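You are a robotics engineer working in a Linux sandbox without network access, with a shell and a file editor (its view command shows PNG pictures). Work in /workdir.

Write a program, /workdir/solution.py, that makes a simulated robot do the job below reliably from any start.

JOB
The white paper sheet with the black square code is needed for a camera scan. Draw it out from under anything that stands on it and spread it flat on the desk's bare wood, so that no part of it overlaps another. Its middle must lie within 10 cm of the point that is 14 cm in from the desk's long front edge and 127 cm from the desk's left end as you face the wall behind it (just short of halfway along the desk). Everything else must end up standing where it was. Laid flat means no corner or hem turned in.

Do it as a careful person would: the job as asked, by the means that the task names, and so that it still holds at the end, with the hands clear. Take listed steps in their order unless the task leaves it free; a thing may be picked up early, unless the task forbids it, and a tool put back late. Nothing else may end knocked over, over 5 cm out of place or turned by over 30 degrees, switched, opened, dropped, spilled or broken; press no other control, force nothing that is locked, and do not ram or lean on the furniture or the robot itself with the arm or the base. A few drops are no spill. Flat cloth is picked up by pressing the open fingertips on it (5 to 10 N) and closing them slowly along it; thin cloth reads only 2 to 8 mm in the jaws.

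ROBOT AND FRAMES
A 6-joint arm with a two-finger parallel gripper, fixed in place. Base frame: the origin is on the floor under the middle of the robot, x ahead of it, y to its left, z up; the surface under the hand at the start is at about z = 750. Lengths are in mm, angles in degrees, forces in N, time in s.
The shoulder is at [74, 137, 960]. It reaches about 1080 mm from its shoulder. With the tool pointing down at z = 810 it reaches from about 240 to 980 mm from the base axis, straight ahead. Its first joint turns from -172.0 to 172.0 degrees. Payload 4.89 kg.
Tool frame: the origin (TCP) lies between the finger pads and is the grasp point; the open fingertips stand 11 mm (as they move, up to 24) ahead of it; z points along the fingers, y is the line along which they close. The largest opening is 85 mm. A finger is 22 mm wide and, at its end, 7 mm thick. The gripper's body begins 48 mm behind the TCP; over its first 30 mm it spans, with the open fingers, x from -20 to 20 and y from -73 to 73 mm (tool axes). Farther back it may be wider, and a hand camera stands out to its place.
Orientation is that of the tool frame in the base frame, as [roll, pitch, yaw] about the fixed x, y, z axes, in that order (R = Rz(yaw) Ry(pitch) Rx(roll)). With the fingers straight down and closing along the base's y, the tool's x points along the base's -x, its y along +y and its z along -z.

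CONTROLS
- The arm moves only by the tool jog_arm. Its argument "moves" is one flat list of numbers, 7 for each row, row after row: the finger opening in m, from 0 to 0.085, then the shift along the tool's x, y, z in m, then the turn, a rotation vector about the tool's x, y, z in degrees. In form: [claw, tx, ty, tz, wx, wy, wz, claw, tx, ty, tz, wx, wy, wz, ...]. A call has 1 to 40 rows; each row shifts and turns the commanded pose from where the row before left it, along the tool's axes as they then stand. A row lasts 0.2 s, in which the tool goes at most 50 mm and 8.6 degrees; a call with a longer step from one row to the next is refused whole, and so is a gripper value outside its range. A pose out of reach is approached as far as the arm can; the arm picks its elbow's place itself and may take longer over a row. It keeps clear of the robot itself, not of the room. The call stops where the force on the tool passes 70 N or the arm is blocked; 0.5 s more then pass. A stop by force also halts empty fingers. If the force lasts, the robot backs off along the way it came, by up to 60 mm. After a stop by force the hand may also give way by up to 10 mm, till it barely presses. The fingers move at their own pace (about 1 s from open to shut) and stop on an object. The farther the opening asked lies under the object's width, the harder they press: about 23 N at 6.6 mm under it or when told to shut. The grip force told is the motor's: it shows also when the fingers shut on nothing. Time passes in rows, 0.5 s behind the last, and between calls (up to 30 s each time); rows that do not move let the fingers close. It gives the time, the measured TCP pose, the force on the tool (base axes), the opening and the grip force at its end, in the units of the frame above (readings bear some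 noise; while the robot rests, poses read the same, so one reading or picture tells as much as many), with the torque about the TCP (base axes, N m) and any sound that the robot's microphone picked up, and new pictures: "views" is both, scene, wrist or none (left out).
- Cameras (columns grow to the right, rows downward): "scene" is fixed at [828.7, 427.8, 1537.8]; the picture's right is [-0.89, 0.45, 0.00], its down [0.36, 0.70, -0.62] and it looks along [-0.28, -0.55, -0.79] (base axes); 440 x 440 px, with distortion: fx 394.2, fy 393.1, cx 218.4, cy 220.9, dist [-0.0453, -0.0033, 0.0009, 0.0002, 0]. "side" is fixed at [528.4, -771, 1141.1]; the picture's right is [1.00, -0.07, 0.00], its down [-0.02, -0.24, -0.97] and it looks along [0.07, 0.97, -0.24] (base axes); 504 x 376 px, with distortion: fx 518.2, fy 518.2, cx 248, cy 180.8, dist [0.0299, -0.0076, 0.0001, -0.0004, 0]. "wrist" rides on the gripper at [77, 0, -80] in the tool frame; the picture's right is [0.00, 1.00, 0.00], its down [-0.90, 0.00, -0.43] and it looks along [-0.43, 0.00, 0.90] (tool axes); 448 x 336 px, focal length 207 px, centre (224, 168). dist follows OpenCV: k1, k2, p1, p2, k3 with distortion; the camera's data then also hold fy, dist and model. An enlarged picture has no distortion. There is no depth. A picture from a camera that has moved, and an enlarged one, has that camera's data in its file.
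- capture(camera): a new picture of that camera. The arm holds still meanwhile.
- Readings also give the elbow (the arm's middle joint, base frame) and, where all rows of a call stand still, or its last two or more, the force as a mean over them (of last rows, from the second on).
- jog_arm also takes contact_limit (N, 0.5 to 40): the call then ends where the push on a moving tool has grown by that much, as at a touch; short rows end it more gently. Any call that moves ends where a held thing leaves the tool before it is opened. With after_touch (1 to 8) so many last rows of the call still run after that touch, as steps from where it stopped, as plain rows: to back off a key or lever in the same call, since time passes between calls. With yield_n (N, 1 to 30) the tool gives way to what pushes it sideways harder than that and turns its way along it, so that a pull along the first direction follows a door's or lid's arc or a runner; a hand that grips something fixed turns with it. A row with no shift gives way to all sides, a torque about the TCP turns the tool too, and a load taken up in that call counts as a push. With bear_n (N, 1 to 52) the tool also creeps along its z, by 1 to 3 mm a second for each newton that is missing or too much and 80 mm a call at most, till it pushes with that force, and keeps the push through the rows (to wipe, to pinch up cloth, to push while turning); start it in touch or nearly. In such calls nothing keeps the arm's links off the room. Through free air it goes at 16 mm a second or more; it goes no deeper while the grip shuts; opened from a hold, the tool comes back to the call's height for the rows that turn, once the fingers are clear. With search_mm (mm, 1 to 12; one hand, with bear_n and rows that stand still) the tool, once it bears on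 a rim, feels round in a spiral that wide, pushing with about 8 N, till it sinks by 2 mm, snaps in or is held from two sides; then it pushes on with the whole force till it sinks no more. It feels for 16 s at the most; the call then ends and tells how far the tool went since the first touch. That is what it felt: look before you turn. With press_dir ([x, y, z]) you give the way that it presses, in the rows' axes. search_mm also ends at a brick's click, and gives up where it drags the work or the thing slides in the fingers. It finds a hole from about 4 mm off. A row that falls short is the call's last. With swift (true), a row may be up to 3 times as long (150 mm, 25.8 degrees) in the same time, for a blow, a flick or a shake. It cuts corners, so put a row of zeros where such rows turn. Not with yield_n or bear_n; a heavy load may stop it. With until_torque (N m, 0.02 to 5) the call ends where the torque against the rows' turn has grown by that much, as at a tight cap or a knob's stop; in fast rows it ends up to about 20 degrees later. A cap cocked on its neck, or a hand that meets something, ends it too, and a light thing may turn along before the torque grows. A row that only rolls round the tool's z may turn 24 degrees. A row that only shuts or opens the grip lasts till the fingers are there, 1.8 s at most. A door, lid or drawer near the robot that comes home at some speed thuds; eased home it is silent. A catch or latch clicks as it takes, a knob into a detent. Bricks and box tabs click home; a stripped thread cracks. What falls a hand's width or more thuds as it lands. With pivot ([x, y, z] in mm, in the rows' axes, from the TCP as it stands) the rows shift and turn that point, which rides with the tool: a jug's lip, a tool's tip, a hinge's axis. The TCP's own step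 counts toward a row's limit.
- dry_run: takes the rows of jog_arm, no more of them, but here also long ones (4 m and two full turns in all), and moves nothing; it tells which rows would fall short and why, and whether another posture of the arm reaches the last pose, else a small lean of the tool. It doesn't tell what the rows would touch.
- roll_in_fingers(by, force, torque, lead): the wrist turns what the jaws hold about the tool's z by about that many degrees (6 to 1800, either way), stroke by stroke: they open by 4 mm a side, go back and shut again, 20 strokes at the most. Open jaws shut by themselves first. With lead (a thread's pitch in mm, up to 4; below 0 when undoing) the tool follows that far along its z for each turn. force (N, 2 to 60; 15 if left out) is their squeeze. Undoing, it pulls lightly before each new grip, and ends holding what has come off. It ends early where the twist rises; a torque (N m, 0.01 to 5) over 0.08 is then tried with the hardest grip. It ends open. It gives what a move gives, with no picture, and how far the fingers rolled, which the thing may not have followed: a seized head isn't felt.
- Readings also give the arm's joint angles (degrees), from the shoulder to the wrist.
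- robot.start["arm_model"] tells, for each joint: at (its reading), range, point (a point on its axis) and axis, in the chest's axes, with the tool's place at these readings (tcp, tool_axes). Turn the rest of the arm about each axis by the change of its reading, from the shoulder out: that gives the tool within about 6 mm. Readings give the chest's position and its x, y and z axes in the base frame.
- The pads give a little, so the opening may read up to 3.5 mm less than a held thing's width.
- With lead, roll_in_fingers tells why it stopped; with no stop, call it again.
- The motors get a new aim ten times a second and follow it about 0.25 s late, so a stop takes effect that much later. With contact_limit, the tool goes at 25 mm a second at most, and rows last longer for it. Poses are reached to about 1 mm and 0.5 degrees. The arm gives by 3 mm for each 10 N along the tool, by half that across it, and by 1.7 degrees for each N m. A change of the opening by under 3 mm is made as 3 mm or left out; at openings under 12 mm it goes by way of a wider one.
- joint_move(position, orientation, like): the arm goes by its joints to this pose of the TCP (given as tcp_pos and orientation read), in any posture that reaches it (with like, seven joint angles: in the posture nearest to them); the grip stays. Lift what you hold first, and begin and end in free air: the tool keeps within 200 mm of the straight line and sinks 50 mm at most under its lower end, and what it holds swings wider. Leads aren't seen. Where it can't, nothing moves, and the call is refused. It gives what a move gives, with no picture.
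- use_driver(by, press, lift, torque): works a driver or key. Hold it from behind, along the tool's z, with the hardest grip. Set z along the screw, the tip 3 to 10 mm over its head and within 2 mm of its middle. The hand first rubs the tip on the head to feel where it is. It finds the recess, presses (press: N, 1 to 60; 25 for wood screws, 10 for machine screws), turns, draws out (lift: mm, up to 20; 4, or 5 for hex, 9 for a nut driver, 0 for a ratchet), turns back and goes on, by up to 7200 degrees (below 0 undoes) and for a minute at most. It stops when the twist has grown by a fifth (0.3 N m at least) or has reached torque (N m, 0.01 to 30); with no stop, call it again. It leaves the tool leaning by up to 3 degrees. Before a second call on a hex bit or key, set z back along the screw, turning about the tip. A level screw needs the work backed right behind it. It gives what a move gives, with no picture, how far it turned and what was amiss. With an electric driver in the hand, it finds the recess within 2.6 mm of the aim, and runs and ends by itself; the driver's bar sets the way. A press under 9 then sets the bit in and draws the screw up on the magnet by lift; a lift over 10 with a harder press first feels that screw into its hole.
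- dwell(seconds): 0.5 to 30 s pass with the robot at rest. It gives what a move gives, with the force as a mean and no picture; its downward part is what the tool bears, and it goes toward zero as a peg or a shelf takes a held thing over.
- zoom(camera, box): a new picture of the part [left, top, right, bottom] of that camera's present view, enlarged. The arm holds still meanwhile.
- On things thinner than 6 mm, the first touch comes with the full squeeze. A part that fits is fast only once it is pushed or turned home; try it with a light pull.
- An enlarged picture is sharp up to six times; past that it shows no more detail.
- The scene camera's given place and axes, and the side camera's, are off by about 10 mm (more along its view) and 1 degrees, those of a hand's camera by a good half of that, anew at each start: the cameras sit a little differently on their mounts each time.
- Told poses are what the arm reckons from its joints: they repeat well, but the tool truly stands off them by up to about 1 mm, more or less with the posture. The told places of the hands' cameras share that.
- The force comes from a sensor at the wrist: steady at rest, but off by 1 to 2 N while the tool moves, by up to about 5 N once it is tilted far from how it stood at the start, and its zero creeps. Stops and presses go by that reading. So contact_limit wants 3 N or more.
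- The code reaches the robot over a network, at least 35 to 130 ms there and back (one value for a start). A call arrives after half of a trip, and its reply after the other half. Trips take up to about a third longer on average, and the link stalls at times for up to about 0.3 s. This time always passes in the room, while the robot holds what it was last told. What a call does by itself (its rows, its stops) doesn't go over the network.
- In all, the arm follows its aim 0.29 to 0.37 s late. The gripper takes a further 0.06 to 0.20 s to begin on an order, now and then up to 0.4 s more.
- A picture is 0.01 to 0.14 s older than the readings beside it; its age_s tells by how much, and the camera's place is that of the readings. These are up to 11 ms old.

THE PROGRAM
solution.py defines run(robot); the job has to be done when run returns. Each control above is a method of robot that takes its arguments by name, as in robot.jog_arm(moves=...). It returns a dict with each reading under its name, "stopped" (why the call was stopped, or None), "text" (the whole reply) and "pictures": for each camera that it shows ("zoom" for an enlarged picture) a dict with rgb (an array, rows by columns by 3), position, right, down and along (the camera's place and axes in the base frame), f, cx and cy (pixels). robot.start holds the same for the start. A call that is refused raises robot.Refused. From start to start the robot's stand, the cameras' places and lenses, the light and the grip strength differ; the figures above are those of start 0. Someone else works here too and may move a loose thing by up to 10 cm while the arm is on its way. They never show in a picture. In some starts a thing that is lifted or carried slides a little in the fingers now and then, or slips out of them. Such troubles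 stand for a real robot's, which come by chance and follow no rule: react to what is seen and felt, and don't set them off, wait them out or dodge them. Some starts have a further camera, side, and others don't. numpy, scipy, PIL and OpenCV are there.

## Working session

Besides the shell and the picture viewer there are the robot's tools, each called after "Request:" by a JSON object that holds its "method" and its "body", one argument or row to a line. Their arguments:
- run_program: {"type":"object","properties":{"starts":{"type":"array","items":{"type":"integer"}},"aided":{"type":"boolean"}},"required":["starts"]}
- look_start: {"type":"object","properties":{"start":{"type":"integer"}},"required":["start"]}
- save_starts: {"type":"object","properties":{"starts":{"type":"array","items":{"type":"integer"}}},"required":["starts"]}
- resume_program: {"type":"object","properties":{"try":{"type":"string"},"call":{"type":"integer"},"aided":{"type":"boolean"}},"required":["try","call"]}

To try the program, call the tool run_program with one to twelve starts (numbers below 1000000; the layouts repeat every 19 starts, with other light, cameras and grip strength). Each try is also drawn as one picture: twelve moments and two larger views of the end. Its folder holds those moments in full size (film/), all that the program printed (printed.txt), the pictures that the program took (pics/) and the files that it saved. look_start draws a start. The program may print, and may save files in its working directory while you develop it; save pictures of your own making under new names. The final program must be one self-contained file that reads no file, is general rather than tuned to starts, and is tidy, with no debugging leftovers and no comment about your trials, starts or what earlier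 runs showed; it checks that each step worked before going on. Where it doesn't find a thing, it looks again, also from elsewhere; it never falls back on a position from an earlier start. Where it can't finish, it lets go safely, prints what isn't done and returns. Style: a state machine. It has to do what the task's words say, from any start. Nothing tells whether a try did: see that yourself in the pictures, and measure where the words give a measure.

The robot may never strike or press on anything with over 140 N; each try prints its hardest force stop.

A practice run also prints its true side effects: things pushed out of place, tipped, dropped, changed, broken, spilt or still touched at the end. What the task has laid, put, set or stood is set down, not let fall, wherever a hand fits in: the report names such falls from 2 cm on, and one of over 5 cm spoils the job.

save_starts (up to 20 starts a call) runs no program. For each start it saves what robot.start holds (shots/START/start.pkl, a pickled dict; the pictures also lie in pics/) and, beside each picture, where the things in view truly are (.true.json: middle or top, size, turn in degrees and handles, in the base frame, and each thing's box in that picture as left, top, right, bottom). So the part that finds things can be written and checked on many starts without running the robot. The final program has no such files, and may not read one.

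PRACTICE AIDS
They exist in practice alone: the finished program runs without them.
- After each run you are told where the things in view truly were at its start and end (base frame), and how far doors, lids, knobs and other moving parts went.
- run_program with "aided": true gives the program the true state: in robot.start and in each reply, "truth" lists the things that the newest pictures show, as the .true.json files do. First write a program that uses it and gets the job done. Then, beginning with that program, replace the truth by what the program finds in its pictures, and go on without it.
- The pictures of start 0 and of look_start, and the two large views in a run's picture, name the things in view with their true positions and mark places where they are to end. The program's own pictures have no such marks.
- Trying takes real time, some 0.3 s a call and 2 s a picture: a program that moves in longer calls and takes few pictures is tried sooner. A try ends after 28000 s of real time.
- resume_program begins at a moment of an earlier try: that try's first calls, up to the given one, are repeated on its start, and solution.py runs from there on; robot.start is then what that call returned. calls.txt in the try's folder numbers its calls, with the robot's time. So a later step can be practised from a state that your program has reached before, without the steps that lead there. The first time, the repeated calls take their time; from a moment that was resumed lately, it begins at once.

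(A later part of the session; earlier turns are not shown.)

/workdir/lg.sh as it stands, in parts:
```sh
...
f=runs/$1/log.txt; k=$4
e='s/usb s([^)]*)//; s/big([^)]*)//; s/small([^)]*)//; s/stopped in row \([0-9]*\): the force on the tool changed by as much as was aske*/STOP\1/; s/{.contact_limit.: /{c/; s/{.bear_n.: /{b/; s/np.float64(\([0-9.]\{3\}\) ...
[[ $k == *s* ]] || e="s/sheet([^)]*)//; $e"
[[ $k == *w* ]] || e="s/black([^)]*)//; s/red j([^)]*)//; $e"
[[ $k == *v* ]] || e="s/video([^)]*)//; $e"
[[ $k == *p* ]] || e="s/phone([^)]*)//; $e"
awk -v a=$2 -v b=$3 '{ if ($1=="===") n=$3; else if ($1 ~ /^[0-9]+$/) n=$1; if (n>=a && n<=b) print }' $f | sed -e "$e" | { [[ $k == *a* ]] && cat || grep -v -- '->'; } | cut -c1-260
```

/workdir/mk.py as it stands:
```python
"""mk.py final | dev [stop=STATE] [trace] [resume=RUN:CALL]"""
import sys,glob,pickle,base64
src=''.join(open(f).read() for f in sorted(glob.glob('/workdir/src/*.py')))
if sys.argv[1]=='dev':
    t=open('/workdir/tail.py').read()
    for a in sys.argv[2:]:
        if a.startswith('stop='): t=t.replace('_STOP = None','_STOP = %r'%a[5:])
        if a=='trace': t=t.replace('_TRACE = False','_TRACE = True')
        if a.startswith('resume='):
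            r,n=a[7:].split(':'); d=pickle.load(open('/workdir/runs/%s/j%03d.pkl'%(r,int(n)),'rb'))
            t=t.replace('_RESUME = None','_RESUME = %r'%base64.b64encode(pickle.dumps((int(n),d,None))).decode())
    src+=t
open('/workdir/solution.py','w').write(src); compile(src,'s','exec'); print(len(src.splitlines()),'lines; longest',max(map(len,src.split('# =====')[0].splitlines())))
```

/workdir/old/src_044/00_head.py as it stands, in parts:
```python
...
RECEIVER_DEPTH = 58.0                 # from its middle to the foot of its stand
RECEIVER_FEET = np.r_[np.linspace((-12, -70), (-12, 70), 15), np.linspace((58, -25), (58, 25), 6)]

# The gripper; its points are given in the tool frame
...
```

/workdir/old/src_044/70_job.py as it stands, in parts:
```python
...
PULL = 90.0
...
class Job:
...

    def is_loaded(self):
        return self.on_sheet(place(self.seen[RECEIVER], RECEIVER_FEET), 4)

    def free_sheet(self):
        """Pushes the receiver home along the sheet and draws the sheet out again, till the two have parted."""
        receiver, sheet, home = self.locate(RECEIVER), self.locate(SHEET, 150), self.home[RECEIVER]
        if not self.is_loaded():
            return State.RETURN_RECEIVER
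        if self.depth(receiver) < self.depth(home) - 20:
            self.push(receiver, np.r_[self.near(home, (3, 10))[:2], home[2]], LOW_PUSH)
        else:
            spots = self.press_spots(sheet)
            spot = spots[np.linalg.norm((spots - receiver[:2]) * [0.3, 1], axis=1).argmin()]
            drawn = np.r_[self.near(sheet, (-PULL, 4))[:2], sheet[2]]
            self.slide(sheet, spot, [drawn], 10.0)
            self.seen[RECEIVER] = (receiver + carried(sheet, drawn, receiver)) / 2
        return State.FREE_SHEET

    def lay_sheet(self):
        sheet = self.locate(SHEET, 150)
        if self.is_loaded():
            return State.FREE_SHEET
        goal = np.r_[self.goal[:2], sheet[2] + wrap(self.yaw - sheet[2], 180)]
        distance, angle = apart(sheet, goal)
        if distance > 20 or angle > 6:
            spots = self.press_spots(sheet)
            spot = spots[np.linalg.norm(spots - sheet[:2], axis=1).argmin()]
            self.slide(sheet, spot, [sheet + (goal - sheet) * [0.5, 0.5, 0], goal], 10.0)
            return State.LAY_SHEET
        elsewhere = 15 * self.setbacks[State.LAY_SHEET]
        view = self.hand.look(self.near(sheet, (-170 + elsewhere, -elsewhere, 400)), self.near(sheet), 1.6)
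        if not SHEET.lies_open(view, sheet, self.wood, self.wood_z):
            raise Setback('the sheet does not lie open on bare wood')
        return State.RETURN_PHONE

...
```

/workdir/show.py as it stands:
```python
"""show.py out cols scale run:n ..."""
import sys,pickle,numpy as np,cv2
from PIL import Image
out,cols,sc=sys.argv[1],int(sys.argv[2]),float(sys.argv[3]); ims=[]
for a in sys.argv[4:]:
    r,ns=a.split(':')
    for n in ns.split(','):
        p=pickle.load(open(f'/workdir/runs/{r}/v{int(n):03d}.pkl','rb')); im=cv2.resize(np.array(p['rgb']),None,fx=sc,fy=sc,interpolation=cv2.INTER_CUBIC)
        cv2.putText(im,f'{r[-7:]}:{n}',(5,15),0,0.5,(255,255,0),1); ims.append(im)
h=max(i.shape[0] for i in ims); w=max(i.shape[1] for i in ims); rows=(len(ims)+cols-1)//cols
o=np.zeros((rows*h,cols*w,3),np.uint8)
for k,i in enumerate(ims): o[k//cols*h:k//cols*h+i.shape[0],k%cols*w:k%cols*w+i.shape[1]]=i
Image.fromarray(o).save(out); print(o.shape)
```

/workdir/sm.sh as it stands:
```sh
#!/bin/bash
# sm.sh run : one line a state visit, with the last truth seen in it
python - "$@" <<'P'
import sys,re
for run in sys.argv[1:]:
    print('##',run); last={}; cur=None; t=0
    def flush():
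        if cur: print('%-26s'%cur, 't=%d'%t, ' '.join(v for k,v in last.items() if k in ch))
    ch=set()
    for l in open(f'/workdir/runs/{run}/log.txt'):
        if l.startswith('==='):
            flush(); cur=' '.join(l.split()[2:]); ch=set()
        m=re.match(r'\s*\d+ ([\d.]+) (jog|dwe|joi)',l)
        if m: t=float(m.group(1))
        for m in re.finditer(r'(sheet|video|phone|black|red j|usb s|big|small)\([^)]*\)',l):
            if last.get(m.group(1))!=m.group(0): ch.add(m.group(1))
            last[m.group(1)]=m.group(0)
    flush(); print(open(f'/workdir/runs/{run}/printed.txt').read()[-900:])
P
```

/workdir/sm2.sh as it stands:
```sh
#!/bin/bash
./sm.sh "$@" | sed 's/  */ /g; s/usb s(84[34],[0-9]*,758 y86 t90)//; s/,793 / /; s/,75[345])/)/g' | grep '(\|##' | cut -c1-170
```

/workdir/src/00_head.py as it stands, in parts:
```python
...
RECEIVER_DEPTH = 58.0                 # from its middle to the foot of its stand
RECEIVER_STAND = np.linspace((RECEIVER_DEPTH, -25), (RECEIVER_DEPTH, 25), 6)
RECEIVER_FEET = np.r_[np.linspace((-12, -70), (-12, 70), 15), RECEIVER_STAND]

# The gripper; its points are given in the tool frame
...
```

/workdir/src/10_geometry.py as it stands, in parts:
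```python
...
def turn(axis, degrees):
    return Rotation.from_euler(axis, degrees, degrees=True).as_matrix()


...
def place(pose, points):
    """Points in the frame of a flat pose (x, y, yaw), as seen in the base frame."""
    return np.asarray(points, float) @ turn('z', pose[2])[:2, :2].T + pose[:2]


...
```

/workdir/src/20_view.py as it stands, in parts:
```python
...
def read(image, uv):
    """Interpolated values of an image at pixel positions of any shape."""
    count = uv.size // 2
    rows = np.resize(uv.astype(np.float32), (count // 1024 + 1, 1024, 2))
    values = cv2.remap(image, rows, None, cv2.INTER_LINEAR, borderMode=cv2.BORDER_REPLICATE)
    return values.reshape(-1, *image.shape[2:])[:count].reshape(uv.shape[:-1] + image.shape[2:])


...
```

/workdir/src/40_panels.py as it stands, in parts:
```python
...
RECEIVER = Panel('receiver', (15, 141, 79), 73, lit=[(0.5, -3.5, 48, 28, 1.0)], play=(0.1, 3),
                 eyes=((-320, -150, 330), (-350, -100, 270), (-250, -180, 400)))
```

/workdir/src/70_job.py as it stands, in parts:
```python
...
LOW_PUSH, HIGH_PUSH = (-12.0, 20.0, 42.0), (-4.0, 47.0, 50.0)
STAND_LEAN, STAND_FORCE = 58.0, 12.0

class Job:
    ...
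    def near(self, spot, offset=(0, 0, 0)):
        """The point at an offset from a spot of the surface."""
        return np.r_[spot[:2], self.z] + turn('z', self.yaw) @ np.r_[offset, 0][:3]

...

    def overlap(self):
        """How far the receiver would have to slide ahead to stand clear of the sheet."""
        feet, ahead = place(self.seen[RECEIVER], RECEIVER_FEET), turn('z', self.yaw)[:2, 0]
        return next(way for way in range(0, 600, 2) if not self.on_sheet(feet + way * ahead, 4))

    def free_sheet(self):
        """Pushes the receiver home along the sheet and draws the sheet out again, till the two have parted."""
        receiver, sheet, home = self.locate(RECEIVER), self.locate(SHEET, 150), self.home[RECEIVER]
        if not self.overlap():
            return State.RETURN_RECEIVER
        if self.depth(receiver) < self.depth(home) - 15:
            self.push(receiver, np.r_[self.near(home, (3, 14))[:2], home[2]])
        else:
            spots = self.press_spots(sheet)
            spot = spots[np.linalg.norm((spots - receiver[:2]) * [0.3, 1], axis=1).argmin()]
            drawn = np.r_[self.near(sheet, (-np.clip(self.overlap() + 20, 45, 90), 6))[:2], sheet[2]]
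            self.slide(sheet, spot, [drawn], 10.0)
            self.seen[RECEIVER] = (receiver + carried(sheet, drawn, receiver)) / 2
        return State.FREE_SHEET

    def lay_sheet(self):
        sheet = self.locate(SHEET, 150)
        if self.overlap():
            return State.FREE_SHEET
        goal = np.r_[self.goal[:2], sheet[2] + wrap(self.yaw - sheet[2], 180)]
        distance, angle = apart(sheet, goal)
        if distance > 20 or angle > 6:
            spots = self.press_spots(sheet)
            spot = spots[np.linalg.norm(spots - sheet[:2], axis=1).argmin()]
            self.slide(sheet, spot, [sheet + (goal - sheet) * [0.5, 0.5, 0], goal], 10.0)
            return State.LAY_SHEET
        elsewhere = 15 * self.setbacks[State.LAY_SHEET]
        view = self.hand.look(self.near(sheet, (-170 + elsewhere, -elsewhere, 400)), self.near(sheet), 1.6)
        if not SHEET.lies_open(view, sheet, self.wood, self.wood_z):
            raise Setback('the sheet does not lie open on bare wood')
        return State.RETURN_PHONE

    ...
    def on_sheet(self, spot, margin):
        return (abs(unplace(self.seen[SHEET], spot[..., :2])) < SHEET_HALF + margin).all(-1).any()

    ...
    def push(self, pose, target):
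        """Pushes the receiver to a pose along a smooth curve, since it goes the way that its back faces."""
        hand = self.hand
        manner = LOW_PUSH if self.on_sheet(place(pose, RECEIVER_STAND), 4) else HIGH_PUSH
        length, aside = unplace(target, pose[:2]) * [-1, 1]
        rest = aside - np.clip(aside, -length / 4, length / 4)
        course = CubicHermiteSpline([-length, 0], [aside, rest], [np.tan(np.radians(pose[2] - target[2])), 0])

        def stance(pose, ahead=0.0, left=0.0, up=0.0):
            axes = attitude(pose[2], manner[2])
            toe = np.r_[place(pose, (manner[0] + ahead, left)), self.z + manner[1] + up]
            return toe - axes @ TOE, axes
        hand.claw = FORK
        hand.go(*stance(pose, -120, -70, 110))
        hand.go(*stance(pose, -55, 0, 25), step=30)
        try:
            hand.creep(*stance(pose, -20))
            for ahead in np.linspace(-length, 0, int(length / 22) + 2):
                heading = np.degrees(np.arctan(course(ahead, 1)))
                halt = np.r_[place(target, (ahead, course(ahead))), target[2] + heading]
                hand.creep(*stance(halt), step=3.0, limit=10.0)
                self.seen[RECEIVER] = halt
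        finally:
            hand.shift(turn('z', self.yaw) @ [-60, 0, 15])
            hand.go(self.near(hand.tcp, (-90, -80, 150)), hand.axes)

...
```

```bash
cd /workdir && python - <<'P'
def sub(f,a,b):
    s=open(f).read(); assert s.count(a)==1,(f,a,s.count(a)); open(f,'w').write(s.replace(a,b))
J='src/70_job.py'
sub('src/00_head.py',"""RECEIVER_STAND = np.linspace((RECEIVER_DEPTH, -25), (RECEIVER_DEPTH, 25), 6)
RECEIVER_FEET = np.r_[np.linspace((-12, -70), (-12, 70), 15), RECEIVER_STAND]
""","""RECEIVER_FEET = np.r_[np.linspace((-12, -70), (-12, 70), 15), np.linspace((58, -25), (58, 25), 6)]
""")
sub(J,"STAND_LEAN, STAND_FORCE","PULL = (-90.0, 6.0)                         # the sheet's way between two pushes\nSTAND_LEAN, STAND_FORCE")
sub(J,"""    def overlap(self):
        \"\"\"How far the receiver would have to slide ahead to stand clear of the sheet.\"\"\"
        feet, ahead = place(self.seen[RECEIVER], RECEIVER_FEET), turn('z', self.yaw)[:2, 0]
        return next(way for way in range(0, 600, 2) if not self.on_sheet(feet + way * ahead, 4))
""","""    def is_loaded(self):
        return self.on_sheet(place(self.seen[RECEIVER], RECEIVER_FEET), 4)
""")
sub(J,"if not self.overlap():","if not self.is_loaded():")
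sub(J,"if self.overlap():","if self.is_loaded():")
sub(J,"self.near(sheet, (-np.clip(self.overlap() + 20, 45, 90), 6))","self.near(sheet, PULL)")
sub(J,"manner = LOW_PUSH if self.on_sheet(place(pose, RECEIVER_STAND), 4) else HIGH_PUSH","manner = LOW_PUSH if self.is_loaded() else HIGH_PUSH")
P
python mk.py dev trace; grep -n "=== call" runs/045_start0/log.txt | sed -n '12,20p'; ls runs/045_start3/j*.pkl | tr '\n' ' '
```

```text
1307 lines; longest 113
164:=== call 126 RETURN_WIRES
168:=== call 128 FREE_SHEET
187:=== call 144 FREE_SHEET
201:=== call 155 FREE_SHEET
218:=== call 169 FREE_SHEET
232:=== call 180 FREE_SHEET
247:=== call 192 FREE_SHEET
254:=== call 196 RETURN_RECEIVER
259:=== call 198 OPEN_STAND
runs/045_start3/j000.pkl runs/045_start3/j002.pkl runs/045_start3/j015.pkl runs/045_start3/j019.pkl runs/045_start3/j027.pkl runs/045_start3/j064.pkl runs/045_start3/j066.pkl runs/045_start3/j082.pkl runs/045_start3/j091.pkl runs/045_start3/j093.pkl runs/045_start3/j095.pkl runs/045_start3/j126.pkl runs/045_start3/j128.pkl runs/045_start3/j144.pkl runs/045_start3/j155.pkl runs/045_start3/j168.pkl runs/045_start3/j179.pkl runs/045_start3/j191.pkl runs/045_start3/j202.pkl runs/045_start3/j214.pkl runs/045_start3/j225.pkl runs/045_start3/j237.pkl runs/045_start3/j241.pkl runs/045_start3/j243.pkl runs/045_start3/j245.pkl runs/045_start3/j255.pkl runs/045_start3/j259.pkl runs/045_start3/j296.pkl runs/045_start3/j298.pkl runs/045_start3/j302.pkl runs/045_start3/j304.pkl runs/045_start3/j308.pkl 
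```

Request:
{"method": "run_program", "body": {
  "starts": [1,2,4,6,8,9],
  "aided": true
}}

```text
start 1: the program ran to its end; ended at 424 s after 262 calls; force stops 0; side effects: none; picture: runs/046_start1/film.png
truly, at the start (base frame, mm): marker sheet middle [917.0, -37.0, 753.0], its own corners [[877.0, 140.0, 753.0], [763.0, -134.0, 753.0], [957.0, -215.0, 753.0], [1071.0, 60.0, 754.0]], 100% lying open; desk front strip top [600.0, -420.0, 750.0], turned -90.0 degrees
truly, at the end (base frame, mm): marker sheet middle [611.0, -118.0, 750.0], its own corners [[500.0, 26.0, 750.0], [512.0, -271.0, 750.0], [722.0, -262.0, 750.0], [710.0, 34.0, 750.0]], 100% lying open; desk front strip top [600.0, -420.0, 750.0], turned -90.0 degrees; lock nut middle [856.0, -206.0, 877.0], turned -90.0 degrees; aisle side propeller middle [850.0, -190.0, 870.0], turned -90.0 degrees; aisle side small motor middle [856.0, -206.0, 857.0], turned to -0.0 degrees (shut 0.0, open 360.0); phone middle [936.0, -68.0, 828.0], turned -94.0 degrees; inner whip aerial middle [966.0, 37.0, 874.0], turned to -0.3 degrees (shut 0.0, open 75.0); receiver power button middle [943.0, 17.0, 825.0], slid to -0.0 (shut 0.0, open 1.0); receiver search button middle [938.0, 17.0, 811.0], slid to -0.0 (shut 0.0, open 1.0); receiver band button middle [934.0, 17.0, 798.0], slid to -0.0 (shut 0.0, open 1.0); receiver channel button middle [930.0, 17.0, 784.0], slid to -0.0 (shut 0.0, open 1.0); propeller nut middle [1034.0, -36.0, 911.0], turned -90.0 degrees; receiver record button middle [926.0, 18.0, 770.0], slid to -0.0 (shut 0.0, open 1.0); outer whip aerial middle [968.0, 113.0, 877.0], turned to -0.3 degrees (shut 0.0, open 75.0); cream flight battery middle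 [984.0, -190.0, 881.0], turned -90.0 degrees; phone stand middle [972.0, -70.0, 785.0], turned to 44.0 degrees (shut 0.0, open 44.0)
truly, parts that move: aisle side small motor turns from 0 (shut) to 360 (open) degrees: 0 at the start, 0 to 0 on the way, -0 at the end; battery strap turns from 0 (shut) to 150 (open) degrees: -0 at the start, -0 to -0 on the way, -0 at the end; receiver power button slides from 0 (shut) to 1 (open) mm: -0 at the start, -0 to -0 on the way, -0 at the end; outer small motor turns from 0 (shut) to 360 (open) degrees: -0 at the start, -0 to -0 on the way, -0 at the end; phone stand turns from 0 (shut) to 44 (open) degrees: 44 at the start, 43.8 to 44 on the way, 44 at the end; inner whip aerial turns from 0 (shut) to 75 (open) degrees: -0 at the start, -0.3 to -0 on the way, -0.3 at the end; receiver channel button slides from 0 (shut) to 1 (open) mm: -0 at the start, -0 to -0 on the way, -0 at the end; receiver search button slides from 0 (shut) to 1 (open) mm: -0 at the start, -0 to -0 on the way, -0 at the end
Setback in calibrating the hand camera: it found no way there; nothing moved.
The phone has slipped; taking a new hold.
The phone has slipped; taking a new hold.
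Done: the sheet lies flat in its place and the other things are back where they were.

start 2: the program ran to its end; ended at 403 s after 241 calls; force stops 0; side effects: none; picture: runs/046_start2/film.png
truly, at the start (base frame, mm): marker sheet middle [917.0, 13.0, 753.0], its own corners [[877.0, 190.0, 753.0], [763.0, -84.0, 753.0], [957.0, -165.0, 753.0], [1071.0, 110.0, 754.0]], 100% lying open; desk front strip top [600.0, -370.0, 750.0], turned -90.0 degrees
truly, at the end (base frame, mm): marker sheet middle [615.0, -81.0, 750.0], its own corners [[511.0, 68.0, 750.0], [510.0, -229.0, 750.0], [720.0, -230.0, 750.0], [721.0, 67.0, 750.0]], 100% lying open; desk front strip top [600.0, -370.0, 750.0], turned -90.0 degrees; lock nut middle [856.0, -156.0, 877.0], turned -90.0 degrees; aisle side propeller middle [850.0, -140.0, 870.0], turned -90.0 degrees; aisle side small motor middle [856.0, -156.0, 857.0], turned to 0.0 degrees (shut 0.0, open 360.0); phone middle [936.0, -17.0, 828.0], turned -95.0 degrees; inner whip aerial middle [966.0, 82.0, 874.0], turned to -0.3 degrees (shut 0.0, open 75.0); receiver power button middle [944.0, 62.0, 825.0], slid to -0.0 (shut 0.0, open 1.0); receiver search button middle [939.0, 62.0, 811.0], slid to -0.0 (shut 0.0, open 1.0); receiver band button middle [935.0, 62.0, 798.0], slid to -0.0 (shut 0.0, open 1.0); receiver channel button middle [931.0, 62.0, 784.0], slid to -0.0 (shut 0.0, open 1.0); propeller nut middle [1034.0, 14.0, 911.0], turned -90.0 degrees; outer whip aerial middle [968.0, 158.0, 877.0], turned to -0.3 degrees (shut 0.0, open 75.0); receiver record button middle [927.0, 62.0, 770.0], slid to -0.0 (shut 0.0, open 1.0); cream flight battery middle [984.0, -140.0, 881.0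], turned -90.0 degrees; battery strap middle [1008.0, -183.0, 901.0], turned to -0.0 degrees (shut 0.0, open 150.0)
truly, parts that move: aisle side small motor turns from 0 (shut) to 360 (open) degrees: 0 at the start, 0 to 0 on the way, 0 at the end; battery strap turns from 0 (shut) to 150 (open) degrees: -0 at the start, -0 to -0 on the way, -0 at the end; outer small motor turns from 0 (shut) to 360 (open) degrees: -0 at the start, -0 to -0 on the way, 0 at the end; inner whip aerial turns from 0 (shut) to 75 (open) degrees: -0 at the start, -0.3 to -0 on the way, -0.3 at the end; receiver power button slides from 0 (shut) to 1 (open) mm: -0 at the start, -0 to -0 on the way, -0 at the end; receiver search button slides from 0 (shut) to 1 (open) mm: -0 at the start, -0 to -0 on the way, -0 at the end; receiver band button slides from 0 (shut) to 1 (open) mm: -0 at the start, -0 to -0 on the way, -0 at the end; receiver channel button slides from 0 (shut) to 1 (open) mm: -0 at the start, -0 to -0 on the way, -0 at the end
Done: the sheet lies flat in its place and the other things are back where they were.

start 4: the program ran to its end; ended at 461 s after 274 calls; force stops 0; side effects: none; picture: runs/046_start4/film.png
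truly, at the start (base frame, mm): marker sheet middle [917.0, -37.0, 753.0], its own corners [[877.0, 140.0, 753.0], [763.0, -134.0, 753.0], [957.0, -215.0, 753.0], [1071.0, 59.0, 754.0]], 100% lying open; desk front strip top [600.0, -420.0, 750.0], turned -90.0 degrees; propeller nut middle [659.0, 297.0, 907.0], turned -90.0 degrees; aisle side heavy motor middle [659.0, 297.0, 860.0], turned to -0.0 degrees (shut 0.0, open 360.0); lock nut middle [857.0, -206.0, 877.0], turned -90.0 degrees; aisle side propeller middle [851.0, -190.0, 870.0], turned -90.0 degrees; usb stick middle [844.0, 194.0, 758.0], turned -4.0 degrees; aisle side small motor middle [857.0, -206.0, 857.0], turned to 0.0 degrees (shut 0.0, open 360.0); inner whip aerial middle [962.0, 31.0, 875.0], turned to -0.0 degrees (shut 0.0, open 75.0); outer whip aerial middle [961.0, 107.0, 877.0], turned to -0.0 degrees (shut 0.0, open 75.0)
truly, at the end (base frame, mm): marker sheet middle [614.0, -122.0, 750.0], its own corners [[508.0, 26.0, 750.0], [509.0, -271.0, 750.0], [719.0, -270.0, 750.0], [718.0, 27.0, 750.0]], 100% lying open; desk front strip top [600.0, -420.0, 750.0], turned -90.0 degrees; lock nut middle [856.0, -206.0, 877.0], turned -90.0 degrees; aisle side propeller middle [850.0, -190.0, 870.0], turned -90.0 degrees; aisle side small motor middle [856.0, -206.0, 857.0], turned to -0.0 degrees (shut 0.0, open 360.0); phone middle [942.0, -66.0, 828.0], turned -93.0 degrees; inner whip aerial middle [969.0, 39.0, 874.0], turned to -0.3 degrees (shut 0.0, open 75.0); receiver power button middle [948.0, 18.0, 825.0], slid to -0.0 (shut 0.0, open 1.0); receiver search button middle [944.0, 18.0, 811.0], slid to -0.0 (shut 0.0, open 1.0); receiver band button middle [940.0, 18.0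, 798.0], slid to -0.0 (shut 0.0, open 1.0); propeller nut middle [1034.0, -36.0, 911.0], turned -90.0 degrees; receiver channel button middle [935.0, 17.0, 784.0], slid to -0.0 (shut 0.0, open 1.0); outer whip aerial middle [966.0, 116.0, 877.0], turned to -0.3 degrees (shut 0.0, open 75.0); receiver record button middle [931.0, 17.0, 770.0], slid to -0.0 (shut 0.0, open 1.0); cream flight battery middle [984.0, -191.0, 881.0], turned -90.0 degrees; inner heavy motor middle [1034.0, -36.0, 864.0], turned to 0.0 degrees (shut 0.0, open 360.0)
truly, parts that move: aisle side heavy motor turns from 0 (shut) to 360 (open) degrees: -0 at the start, -0 to -0 on the way, 0 at the end; aisle side small motor turns from 0 (shut) to 360 (open) degrees: 0 at the start, 0 to 0 on the way, -0 at the end; inner whip aerial turns from 0 (shut) to 75 (open) degrees: -0 at the start, -0.3 to -0 on the way, -0.3 at the end; outer whip aerial turns from 0 (shut) to 75 (open) degrees: -0 at the start, -0.3 to -0 on the way, -0.3 at the end; battery strap turns from 0 (shut) to 150 (open) degrees: -0 at the start, -0 to -0 on the way, -0 at the end; phone stand turns from 0 (shut) to 44 (open) degrees: 44 at the start, 43.6 to 44 on the way, 44 at the end; receiver power button slides from 0 (shut) to 1 (open) mm: -0 at the start, -0 to -0 on the way, -0 at the end; receiver search button slides from 0 (shut) to 1 (open) mm: -0 at the start, -0 to -0 on the way, -0 at the end
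The phone has slipped; taking a new hold.
Done: the sheet lies flat in its place and the other things are back where they were.

start 6: the program ran to its end; ended at 409 s after 244 calls; force stops 0; side effects: none; picture: runs/046_start6/film.png
truly, at the start (base frame, mm): marker sheet middle [917.0, 63.0, 753.0], its own corners [[877.0, 240.0, 753.0], [763.0, -34.0, 753.0], [957.0, -115.0, 753.0], [1071.0, 160.0, 754.0]], 100% lying open; desk front strip top [600.0, -320.0, 750.0], turned -90.0 degrees
truly, at the end (base frame, mm): marker sheet middle [614.0, -31.0, 750.0], its own corners [[510.0, 118.0, 750.0], [507.0, -179.0, 750.0], [717.0, -181.0, 750.0], [720.0, 116.0, 750.0]], 100% lying open; desk front strip top [600.0, -320.0, 750.0], turned -90.0 degrees; lock nut middle [856.0, -106.0, 877.0], turned -90.0 degrees; aisle side propeller middle [850.0, -90.0, 870.0], turned -90.0 degrees; aisle side small motor middle [856.0, -106.0, 857.0], turned to 0.0 degrees (shut 0.0, open 360.0); phone middle [935.0, 34.0, 828.0], turned -92.0 degrees; inner whip aerial middle [962.0, 136.0, 875.0], turned to -0.2 degrees (shut 0.0, open 75.0); receiver power button middle [941.0, 116.0, 825.0], slid to -0.0 (shut 0.0, open 1.0); receiver search button middle [937.0, 116.0, 811.0], slid to -0.0 (shut 0.0, open 1.0); receiver band button middle [933.0, 116.0, 797.0], slid to -0.0 (shut 0.0, open 1.0); receiver channel button middle [929.0, 116.0, 784.0], slid to -0.0 (shut 0.0, open 1.0); propeller nut middle [1034.0, 64.0, 911.0], turned -90.0 degrees; outer whip aerial middle [963.0, 213.0, 877.0], turned to -0.2 degrees (shut 0.0, open 75.0); receiver record button middle [925.0, 116.0, 770.0], slid to -0.0 (shut 0.0, open 1.0);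 phone stand middle [969.0, 32.0, 784.0], turned to 43.6 degrees (shut 0.0, open 44.0); cream flight battery middle [984.0, -90.0, 881.0], turned -90.0 degrees
truly, parts that move: aisle side small motor turns from 0 (shut) to 360 (open) degrees: 0 at the start, 0 to 0 on the way, 0 at the end; battery strap turns from 0 (shut) to 150 (open) degrees: -0 at the start, -0 to -0 on the way, -0 at the end; outer small motor turns from 0 (shut) to 360 (open) degrees: -0 at the start, -0 to -0 on the way, -0 at the end; phone stand turns from 0 (shut) to 44 (open) degrees: 44 at the start, 43.6 to 44 on the way, 43.6 at the end; inner whip aerial turns from 0 (shut) to 75 (open) degrees: -0 at the start, -0.2 to -0 on the way, -0.2 at the end; receiver power button slides from 0 (shut) to 1 (open) mm: -0 at the start, -0 to -0 on the way, -0 at the end; receiver search button slides from 0 (shut) to 1 (open) mm: -0 at the start, -0 to -0 on the way, -0 at the end; receiver band button slides from 0 (shut) to 1 (open) mm: -0 at the start, -0 to -0 on the way, -0 at the end
Done: the sheet lies flat in its place and the other things are back where they were.

start 8: the program ran to its end; ended at 420 s after 252 calls; force stops 0; side effects: none; picture: runs/046_start8/film.png
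truly, at the start (base frame, mm): marker sheet middle [917.0, 13.0, 753.0], its own corners [[877.0, 190.0, 753.0], [763.0, -84.0, 753.0], [957.0, -165.0, 753.0], [1071.0, 109.0, 754.0]], 100% lying open; desk front strip top [600.0, -370.0, 750.0], turned -90.0 degrees; propeller nut middle [659.0, 347.0, 907.0], turned -90.0 degrees; aisle side heavy motor middle [659.0, 347.0, 860.0], turned to -0.0 degrees (shut 0.0, open 360.0); usb stick middle [844.0, 244.0, 758.0], turned -4.0 degrees; outer whip aerial middle [961.0, 157.0, 877.0], turned to -0.0 degrees (shut 0.0, open 75.0); inner whip aerial middle [962.0, 81.0, 875.0], turned to -0.0 degrees (shut 0.0, open 75.0); video receiver middle [938.0, 122.0, 793.0], turned -89.0 degrees; phone middle [930.0, -26.0, 828.0], turned -93.0 degrees; aisle side propeller middle [851.0, -140.0, 870.0], turned -90.0 degrees; aisle side small motor middle [857.0, -156.0, 857.0], turned to 0.0 degrees (shut 0.0, open 360.0); phone stand middle [965.0, -28.0, 784.0], turned to 44.0 degrees (shut 0.0, open 44.0); propeller nut middle [1035.0, 14.0, 911.0], turned -90.0 degrees; heavy drone middle [1020.0, 375.0, 952.0], turned -90.0 degrees
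truly, at the end (base frame, mm): marker sheet middle [613.0, -76.0, 750.0], its own corners [[509.0, 73.0, 750.0], [507.0, -224.0, 750.0], [717.0, -225.0, 750.0], [719.0, 72.0, 750.0]], 100% lying open; desk front strip top [600.0, -370.0, 750.0], turned -90.0 degrees; lock nut middle [856.0, -156.0, 877.0], turned -90.0 degrees; aisle side propeller middle [850.0, -140.0, 870.0], turned -90.0 degrees; aisle side small motor middle [856.0, -156.0, 857.0], turned to -0.0 degrees (shut 0.0, open 360.0); phone middle [938.0, -19.0, 828.0], turned -94.0 degrees; inner whip aerial middle [967.0, 84.0, 874.0], turned to -0.3 degrees (shut 0.0, open 75.0); receiver power button middle [945.0, 63.0, 825.0], slid to -0.0 (shut 0.0, open 1.0); receiver search button middle [941.0, 63.0, 811.0], slid to -0.0 (shut 0.0, open 1.0); receiver band button middle [937.0, 63.0, 798.0], slid to -0.0 (shut 0.0, open 1.0); receiver channel button middle [933.0, 63.0, 784.0], slid to -0.0 (shut 0.0, open 1.0); propeller nut middle [1034.0, 14.0, 911.0], turned -90.0 degrees; outer whip aerial middle [967.0, 160.0, 877.0], turned to -0.3 degrees (shut 0.0, open 75.0); receiver record button middle [929.0, 63.0, 770.0], slid to -0.0 (shut 0.0, open 1.0); cream flight battery middle [984.0, -141.0, 881.0], turned -90.0 degrees; phone stand middle [973.0, -21.0, 784.0], turned to 43.7 degrees (shut 0.0, open 44.0)
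truly, parts that move: aisle side heavy motor turns from 0 (shut) to 360 (open) degrees: -0 at the start, -0 to -0 on the way, 0 at the end; outer whip aerial turns from 0 (shut) to 75 (open) degrees: -0 at the start, -0.3 to -0 on the way, -0.3 at the end; inner whip aerial turns from 0 (shut) to 75 (open) degrees: -0 at the start, -0.3 to -0 on the way, -0.3 at the end; aisle side small motor turns from 0 (shut) to 360 (open) degrees: 0 at the start, 0 to 0 on the way, -0 at the end; phone stand turns from 0 (shut) to 44 (open) degrees: 44 at the start, 43.6 to 44 on the way, 43.7 at the end; battery strap turns from 0 (shut) to 150 (open) degrees: -0 at the start, -0 to -0 on the way, -0 at the end; outer small motor turns from 0 (shut) to 360 (open) degrees: -0 at the start, -0 to -0 on the way, -0 at the end; receiver power button slides from 0 (shut) to 1 (open) mm: -0 at the start, -0 to -0 on the way, -0 at the end
Done: the sheet lies flat in its place and the other things are back where they were.

start 9: the program ran to its end; ended at 403 s after 242 calls; force stops 0; side effects: none; picture: runs/046_start9/film.png
truly, at the start (base frame, mm): marker sheet middle [917.0, 63.0, 753.0], its own corners [[877.0, 240.0, 753.0], [763.0, -34.0, 753.0], [957.0, -115.0, 753.0], [1071.0, 159.0, 754.0]], 100% lying open; desk front strip top [600.0, -320.0, 750.0], turned -90.0 degrees; propeller nut middle [659.0, 397.0, 907.0], turned -90.0 degrees; aisle side heavy motor middle [659.0, 397.0, 860.0], turned to -0.0 degrees (shut 0.0, open 360.0); usb stick middle [844.0, 294.0, 758.0], turned -4.0 degrees
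truly, at the end (base frame, mm): marker sheet middle [611.0, -37.0, 752.0], its own corners [[506.0, 108.0, 771.0], [509.0, -188.0, 750.0], [719.0, -184.0, 750.0], [713.0, 113.0, 750.0]], 100% lying open; desk front strip top [600.0, -320.0, 750.0], turned -90.0 degrees; lock nut middle [856.0, -106.0, 877.0], turned -90.0 degrees; aisle side propeller middle [850.0, -90.0, 870.0], turned -90.0 degrees; aisle side small motor middle [856.0, -106.0, 857.0], turned to -0.0 degrees (shut 0.0, open 360.0); phone middle [934.0, 31.0, 828.0], turned -95.0 degrees; inner whip aerial middle [966.0, 135.0, 874.0], turned to -0.2 degrees (shut 0.0, open 75.0); receiver power button middle [943.0, 115.0, 825.0], slid to -0.0 (shut 0.0, open 1.0); receiver search button middle [939.0, 115.0, 811.0], slid to -0.0 (shut 0.0, open 1.0); receiver band button middle [935.0, 115.0, 798.0], slid to -0.0 (shut 0.0, open 1.0); receiver channel button middle [931.0, 115.0, 784.0], slid to -0.0 (shut 0.0, open 1.0); propeller nut middle [1034.0, 64.0, 911.0], turned -90.0 degrees; receiver record button middle [927.0, 115.0, 770.0], slid to -0.0 (shut 0.0, open 1.0); outer whip aerial middle [967.0, 212.0, 877.0], turned to -0.2 degrees (shut 0.0, open 75.0); phone stand middle [968.0, 28.0, 784.0], turned to 43.7 degrees (shut 0.0, open 44.0); cream flight battery middle [983.0, -91.0, 881.0], turned -90.0 degrees
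truly, parts that move: aisle side heavy motor turns from 0 (shut) to 360 (open) degrees: -0 at the start, -0 to -0 on the way, -0 at the end; aisle side small motor turns from 0 (shut) to 360 (open) degrees: 0 at the start, 0 to 0 on the way, -0 at the end; battery strap turns from 0 (shut) to 150 (open) degrees: -0 at the start, -0 to -0 on the way, -0 at the end; outer small motor turns from 0 (shut) to 360 (open) degrees: -0 at the start, -0 to -0 on the way, -0 at the end; phone stand turns from 0 (shut) to 44 (open) degrees: 44 at the start, 43.6 to 44 on the way, 43.7 at the end; inner whip aerial turns from 0 (shut) to 75 (open) degrees: -0 at the start, -0.2 to -0 on the way, -0.2 at the end; receiver power button slides from 0 (shut) to 1 (open) mm: -0 at the start, -0 to -0 on the way, -0 at the end; receiver search button slides from 0 (shut) to 1 (open) mm: -0 at the start, -0 to -0 on the way, -0 at the end
Done: the sheet lies flat in its place and the other things are back where they were.
```

```bash
cd /workdir && ./sm2.sh 046_start9 | cut -c1-150; grep -n "sheet(" runs/046_start9/log.txt | sed 's/black([^)]*)//; s/red j([^)]*)//; s/usb s([^)]*)//; s/small([^)]*)//; s/big([^)]*)//; s/  */ /g; s/{.*}//; s/op [0-9. ]*//; s/\] \[[^]]*\] F/] F/; s/stopped in.*aske/STOP/' | awk -F: '$1>95' | cut -d: -f2- | cut -c1-140 | awk 'match($0,/top[0-9]+ c0=[0-9]+/){k=substr($0,RSTART,RLENGTH); if(k!=p) print; p=k}'; ls runs/046_start9/film
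```

```text
## 046_start9
0 FIND_SHEET t=2 sheet(917,62,-22.6 top754 c0=753)
2 CALIBRATE t=22 small(857,-106) phone(930,24,828 y-3 t77) video(938,172 y1 t73) big(1035,64)
27 PARK_PHONE t=101 phone(700,-282,826 y-3 t80) black(1006,76) red j(1017,74) 
64 PARK_PHONE t=102 phone(704,-282,825 y-3 t77)
66 DRAW_SHEET t=135 sheet(817,72,-15.5 top764 c0=752) video(826,184 y8 t73) big(1034,64) black(914,99) red j(918,97) 
82 DRAW_SHEET t=149 sheet(780,70,-25.0 top761 c0=758) small(856,-106) video(807,179 y-1 t73) black(880,80) red j(883,78)
91 DRAW_SHEET t=150 sheet(780,70,-24.9 top764 c0=756)
99 RETURN_WIRES t=208 sheet(780,70,-25.0 top764 c0=756) black(1017,77,758) red j(1008,69)
125 RETURN_WIRES t=214 black(1019,75,757)
129 FREE_SHEET t=247 sheet(798,70,-24.1 top767 c0=765) video(943,184 y1 t73)
146 FREE_SHEET t=266 sheet(710,74,-24.7 top772 c0=771) video(904,188 y-29 t73)
157 FREE_SHEET t=288 sheet(709,74,-24.7 top772 c0=771) video(943,177 y-1 t73)
177 LAY_SHEET t=317 sheet(612,-38,0.9 top772 c0=771)
191 RETURN_PHONE t=384 phone(929,32,829 y-4 t81)
228 RETURN_PHONE t=384 phone(934,31,828 y-5 t77)
 70 zoom sheet(917,62,-22.6 top754 c0=753) video(938,172,793 y1 t73) 
 75 120.7 jog [893.0, 179.6, 777.8] F [1.1, 0.1, 19.0] sheet(914,64,-23.9 top767 c0=754) video(939,173,793 y1 t73) 
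 76 123.1 jog [875.7, 179.8, 777.6] F [17.8, -1.9, 21.7] sheet(901,63,-22.8 top765 c0=753) video(924,173,793 y1 t73) 
 77 126.0 jog [844.0, 184.4, 777.5] F [14.2, -2.3, 20.2] sheet(868,68,-23.0 top766 c0=753) video(890,177,793 y1 t73) 
 79 130.3 jog [800.6, 185.9, 777.5] F [16.0, -0.6, 22.5] sheet(840,73,-15.2 top765 c0=754) video(848,185,793 y9 t73) 
 80 132.6 jog [778.6, 185.0, 777.7] F [15.3, 0.8, 21.9] sheet(817,72,-15.5 top764 c0=752) video(826,184,793 y8 t73) 
 84 zoom sheet(813,73,-15.3 top765 c0=756) video(821,184,793 y8 t73) phone(704,-282,825 y-3 t77)
 87 142.8 jog [738.2, 105.5, 774.7] F [0.3, 0.0, 1.1] STOP sheet(813,73,-15.3 top762 c0=757) video(821,184,793 y8 t73) 
 88 144.1 jog [738.4, 105.5, 774.5] F [-3.6, 0.1, 13.6] sheet(813,73,-15.3 top763 c0=758) video(821,184,793 y8 t73) 
 89 146.4 jog [711.2, 115.1, 774.4] F [4.1, -0.7, 11.3] sheet(780,70,-25.0 top761 c0=758) video(807,179,793 y-1 t73) 
 93 zoom sheet(780,70,-24.9 top764 c0=756) video(807,179,793 y-1 t73) phone(704,-282,825 y-3 t77)
137 229.4 jog [776.5, 178.1, 778.8] F [-0.3, -0.7, -0.4] sheet(781,70,-24.9 top763 c0=756) video(809,179,793 y-1 t73) 
138 231.4 jog [795.9, 176.7, 778.0] F [-0.4, -0.5, 0.4] sheet(782,70,-25.0 top763 c0=759) video(828,179,793 y1 t73) 
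139 233.5 jog [814.4, 176.7, 778.2] F [-0.6, -1.0, -0.3] sheet(783,70,-24.8 top767 c0=763) video(847,179,793 y3 t73) 
140 235.6 jog [833.8, 177.2, 778.8] F [-0.6, -0.6, -0.3] sheet(797,71,-24.2 top768 c0=765) video(866,180,793 y4 t73) 
141 237.7 jog [853.3, 178.5, 777.7] F [-0.2, -0.6, 0.5] sheet(798,70,-24.1 top768 c0=766) video(886,181,793 y4 t73) 
142 239.7 jog [871.5, 179.8, 778.7] F [-0.2, -0.1, -0.1] sheet(798,70,-24.1 top768 c0=765) video(904,183,793 y4 t73) 
144 243.9 jog [910.0, 183.1, 777.6] F [-0.5, -0.1, 0.2] sheet(798,70,-24.1 top767 c0=765) video(943,184,793 y1 t73) 
153 256.8 jog [746.2, 107.4, 774.6] F [-0.3, 0.1, 0.7] STOP sheet(798,70,-24.0 top768 c0=766) video(943,184,793 y1 t73) 
154 258.0 jog [746.4, 107.3, 774.4] F [-2.9, 0.2, 11.1] sheet(798,70,-23.9 top767 c0=764) video(943,184,793 y1 t73) 
155 263.3 jog [658.0, 111.1, 774.4] F [2.8, 0.4, 11.5] sheet(710,74,-24.7 top772 c0=771) video(904,188,793 y-29 t73) phone(704,-282,825 y-3 
184 310.1 jog [665.2, 17.2, 774.5] F [1.3, 2.2, 8.6] sheet(662,18,-24.7 top771 c0=770) phone(704,-282,825 y-3 t77) video(943,177,793 y-1 t73
185 314.6 jog [615.2, -37.3, 774.5] F [2.4, 2.0, 10.2] sheet(612,-38,0.9 top772 c0=771) phone(704,-282,825 y-3 t77) video(943,177,793 y-1 t7
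00_0s.png
01_27s.png
02_48s.png
03_81s.png
04_100s.png
05_126s.png
06_151s.png
07_190s.png
08_227s.png
09_283s.png
10_332s.png
11_403s.png
```

View /workdir/runs/046_start9/film.png

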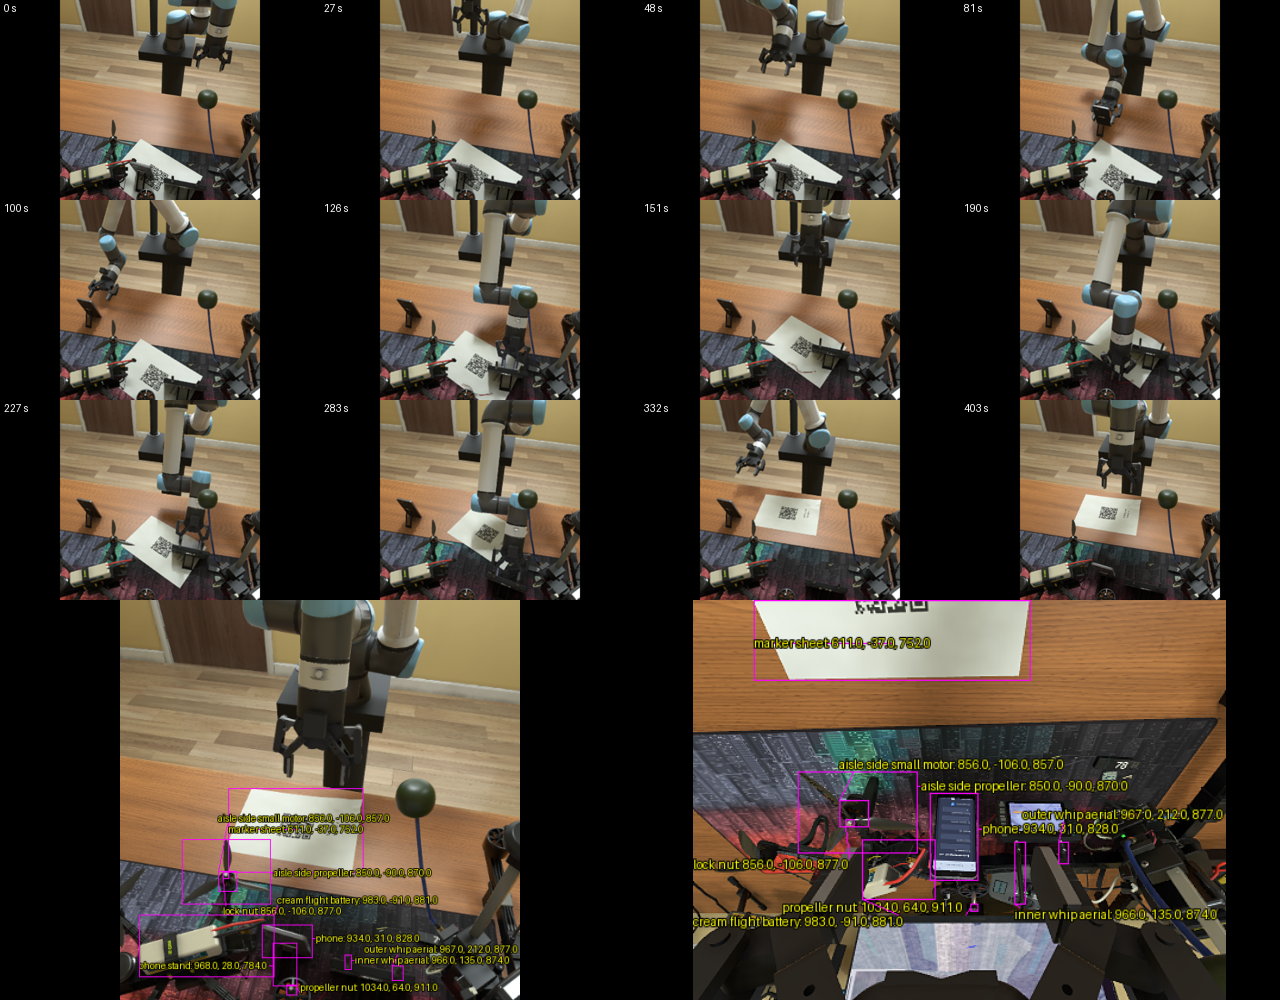

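```bash
cd /workdir && for r in 046_start{9,1,2,4,6,8} 045_start{0,3,5,7,11,13} 044_start7; do echo "# $r"; awk '/=== call .* DRAW_SHEET/{c++} c==1' runs/$r/log.txt | grep -B1 -A1 -m1 "bear_n': 22" | sed 's/black([^)]*)//; s/red j([^)]*)//; s/usb s([^)]*)//; s/small([^)]*)//; s/big([^)]*)//; s/phone([^)]*)//; s/video([^)]*)//; s/{.*}//; s/stopped in.*aske/STOP/; s/  */ /g; s/, /,/g' | head -2 | cut -c1-150; done; python show.py /tmp/a.png 3 1 046_start9:70,84,190
```

```text
# 046_start9
 74 118.9 jog [892.1,179.0,778.2] [179.7,38.2,-179.6] F [0.0,-0.9,0.7] op 36.4 0.0 STOP sheet(917,62,-22.6 top754 c0=753) 
 75 120.7 jog [893.0,179.6,777.8] [179.7,39.0,-179.4] F [1.1,0.1,19.0] op 35.2 0.1 sheet(914,64,-23.9 top767 c0=754) 
# 046_start1
 76 117.9 jog [892.5,80.9,778.8] [179.9,38.2,179.9] F [-0.1,-0.7,3.1] op 36.3 0.0 STOP sheet(917,-37,-22.6 top754 c0=753) 
 77 119.2 jog [892.9,80.8,778.1] [-180.0,38.9,-180.0] F [-3.4,-0.8,19.1] op 36.9 1.7 sheet(917,-37,-22.6 top754 c0=753) 
# 046_start2
 74 115.1 jog [893.1,129.4,778.9] [-179.7,38.1,-179.6] F [0.5,1.5,1.1] op 36.5 0.1 STOP sheet(917,13,-22.6 top754 c0=753) 
 75 117.0 jog [893.1,129.2,778.2] [-179.4,38.8,-179.6] F [-5.8,2.7,22.0] op 35.5 3.5 sheet(917,13,-22.5 top758 c0=753) 
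# 046_start4
 74 119.9 jog [890.8,82.1,777.9] [179.9,38.1,-179.9] F [-1.5,0.1,3.4] op 35.6 0.1 STOP sheet(917,-38,-22.6 top754 c0=753) 
 75 121.2 jog [890.8,82.4,777.4] [179.9,38.7,179.8] F [-4.3,1.0,19.7] op 36.4 1.6 sheet(917,-38,-22.6 top754 c0=753) 
# 046_start6
 74 119.2 jog [889.8,181.1,778.6] [180.0,38.3,-179.7] F [-1.9,-0.2,1.0] op 36.0 0.0 STOP sheet(917,63,-22.6 top754 c0=753) 
 75 120.5 jog [890.1,180.9,777.8] [179.9,39.1,-179.8] F [-6.1,-0.4,20.0] op 36.8 1.9 sheet(917,63,-22.6 top755 c0=753) 
# 046_start8
 74 116.5 jog [892.3,132.4,778.9] [-179.9,38.1,-179.9] F [0.1,-1.3,1.2] op 36.0 0.0 STOP sheet(917,12,-22.6 top754 c0=753) 
 75 117.7 jog [892.1,132.5,778.4] [-179.9,38.8,-179.9] F [-3.3,-1.1,20.0] op 36.4 2.0 sheet(917,12,-22.6 top754 c0=753) 
# 045_start0
 74 124.4 jog [891.9,181.3,778.3] [179.8,38.3,-179.8] F [4.1,1.3,2.4] op 35.5 0.0 STOP sheet(917,62,-22.6 top754 c0=753) 
 75 125.7 jog [892.0,181.6,777.8] [179.8,39.0,-179.9] F [0.8,1.2,19.2] op 36.6 1.6 sheet(917,62,-22.6 top754 c0=753) 
# 045_start3
 74 123.0 jog [892.4,180.6,778.5] [-179.8,38.2,-179.5] F [0.2,0.3,2.2] op 36.0 0.1 STOP sheet(917,62,-22.6 top754 c0=753) 
 75 124.3 jog [892.5,180.4,778.0] [-180.0,38.9,-179.6] F [-3.0,-0.1,19.5] op 36.3 1.9 sheet(917,62,-22.6 top754 c0=753) 
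# 045_start5
 91 145.5 jog [892.0,129.5,778.6] [-180.0,37.9,179.9] F [-0.9,-0.2,0.0] op 36.4 0.2 STOP sheet(917,12,-22.6 top754 c0=753) 
 92 146.8 jog [891.9,129.5,778.1] [179.9,38.6,179.9] F [-4.2,0.1,19.9] op 37.1 3.2 sheet(917,12,-22.6 top754 c0=753) 
# 045_start7
 74 124.4 jog [891.5,80.5,778.9] [179.9,38.4,-179.3] F [-1.7,0.3,1.1] op 36.4 0.0 STOP sheet(917,-38,-22.6 top754 c0=753) 
 75 126.4 jog [891.1,80.6,778.3] [179.8,39.3,-179.2] F [-4.2,1.7,19.4] op 36.4 2.7 sheet(917,-38,-22.6 top755 c0=753) 
# 045_start11
 74 128.6 jog [892.0,130.8,778.2] [179.8,38.1,179.5] F [1.0,0.4,1.3] op 36.0 0.1 STOP sheet(917,12,-22.6 top754 c0=753) 
 75 130.1 jog [892.2,130.7,777.8] [179.9,38.9,179.6] F [-1.9,-1.2,21.0] op 36.4 2.3 sheet(917,12,-22.6 top754 c0=753) 
# 045_start13
 74 119.2 jog [892.9,81.9,778.7] [-180.0,37.8,-179.5] F [2.4,1.9,0.1] op 35.6 0.1 STOP sheet(917,-38,-22.6 top754 c0=753) 
 75 120.5 jog [893.0,81.5,777.9] [180.0,38.6,-179.4] F [-1.0,1.7,19.3] op 36.4 2.4 sheet(917,-38,-22.6 top754 c0=753) 
# 044_start7Traceback (most recent call last):
  File "/workdir/show.py", line 8, in <module>
    p=pickle.load(open(f'/workdir/runs/{r}/v{int(n):03d}.pkl','rb')); im=cv2.resize(np.array(p['rgb']),None,fx=sc,fy=sc,interpolation=cv2.INTER_CUBIC)
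                  ~~~~^^^^^^^^^^^^^^^^^^^^^^^^^^^^^^^^^^^^^^^^^^^^^
FileNotFoundError: [Errno 2] No such file or directory: '/workdir/runs/046_start9/v190.pkl'
```

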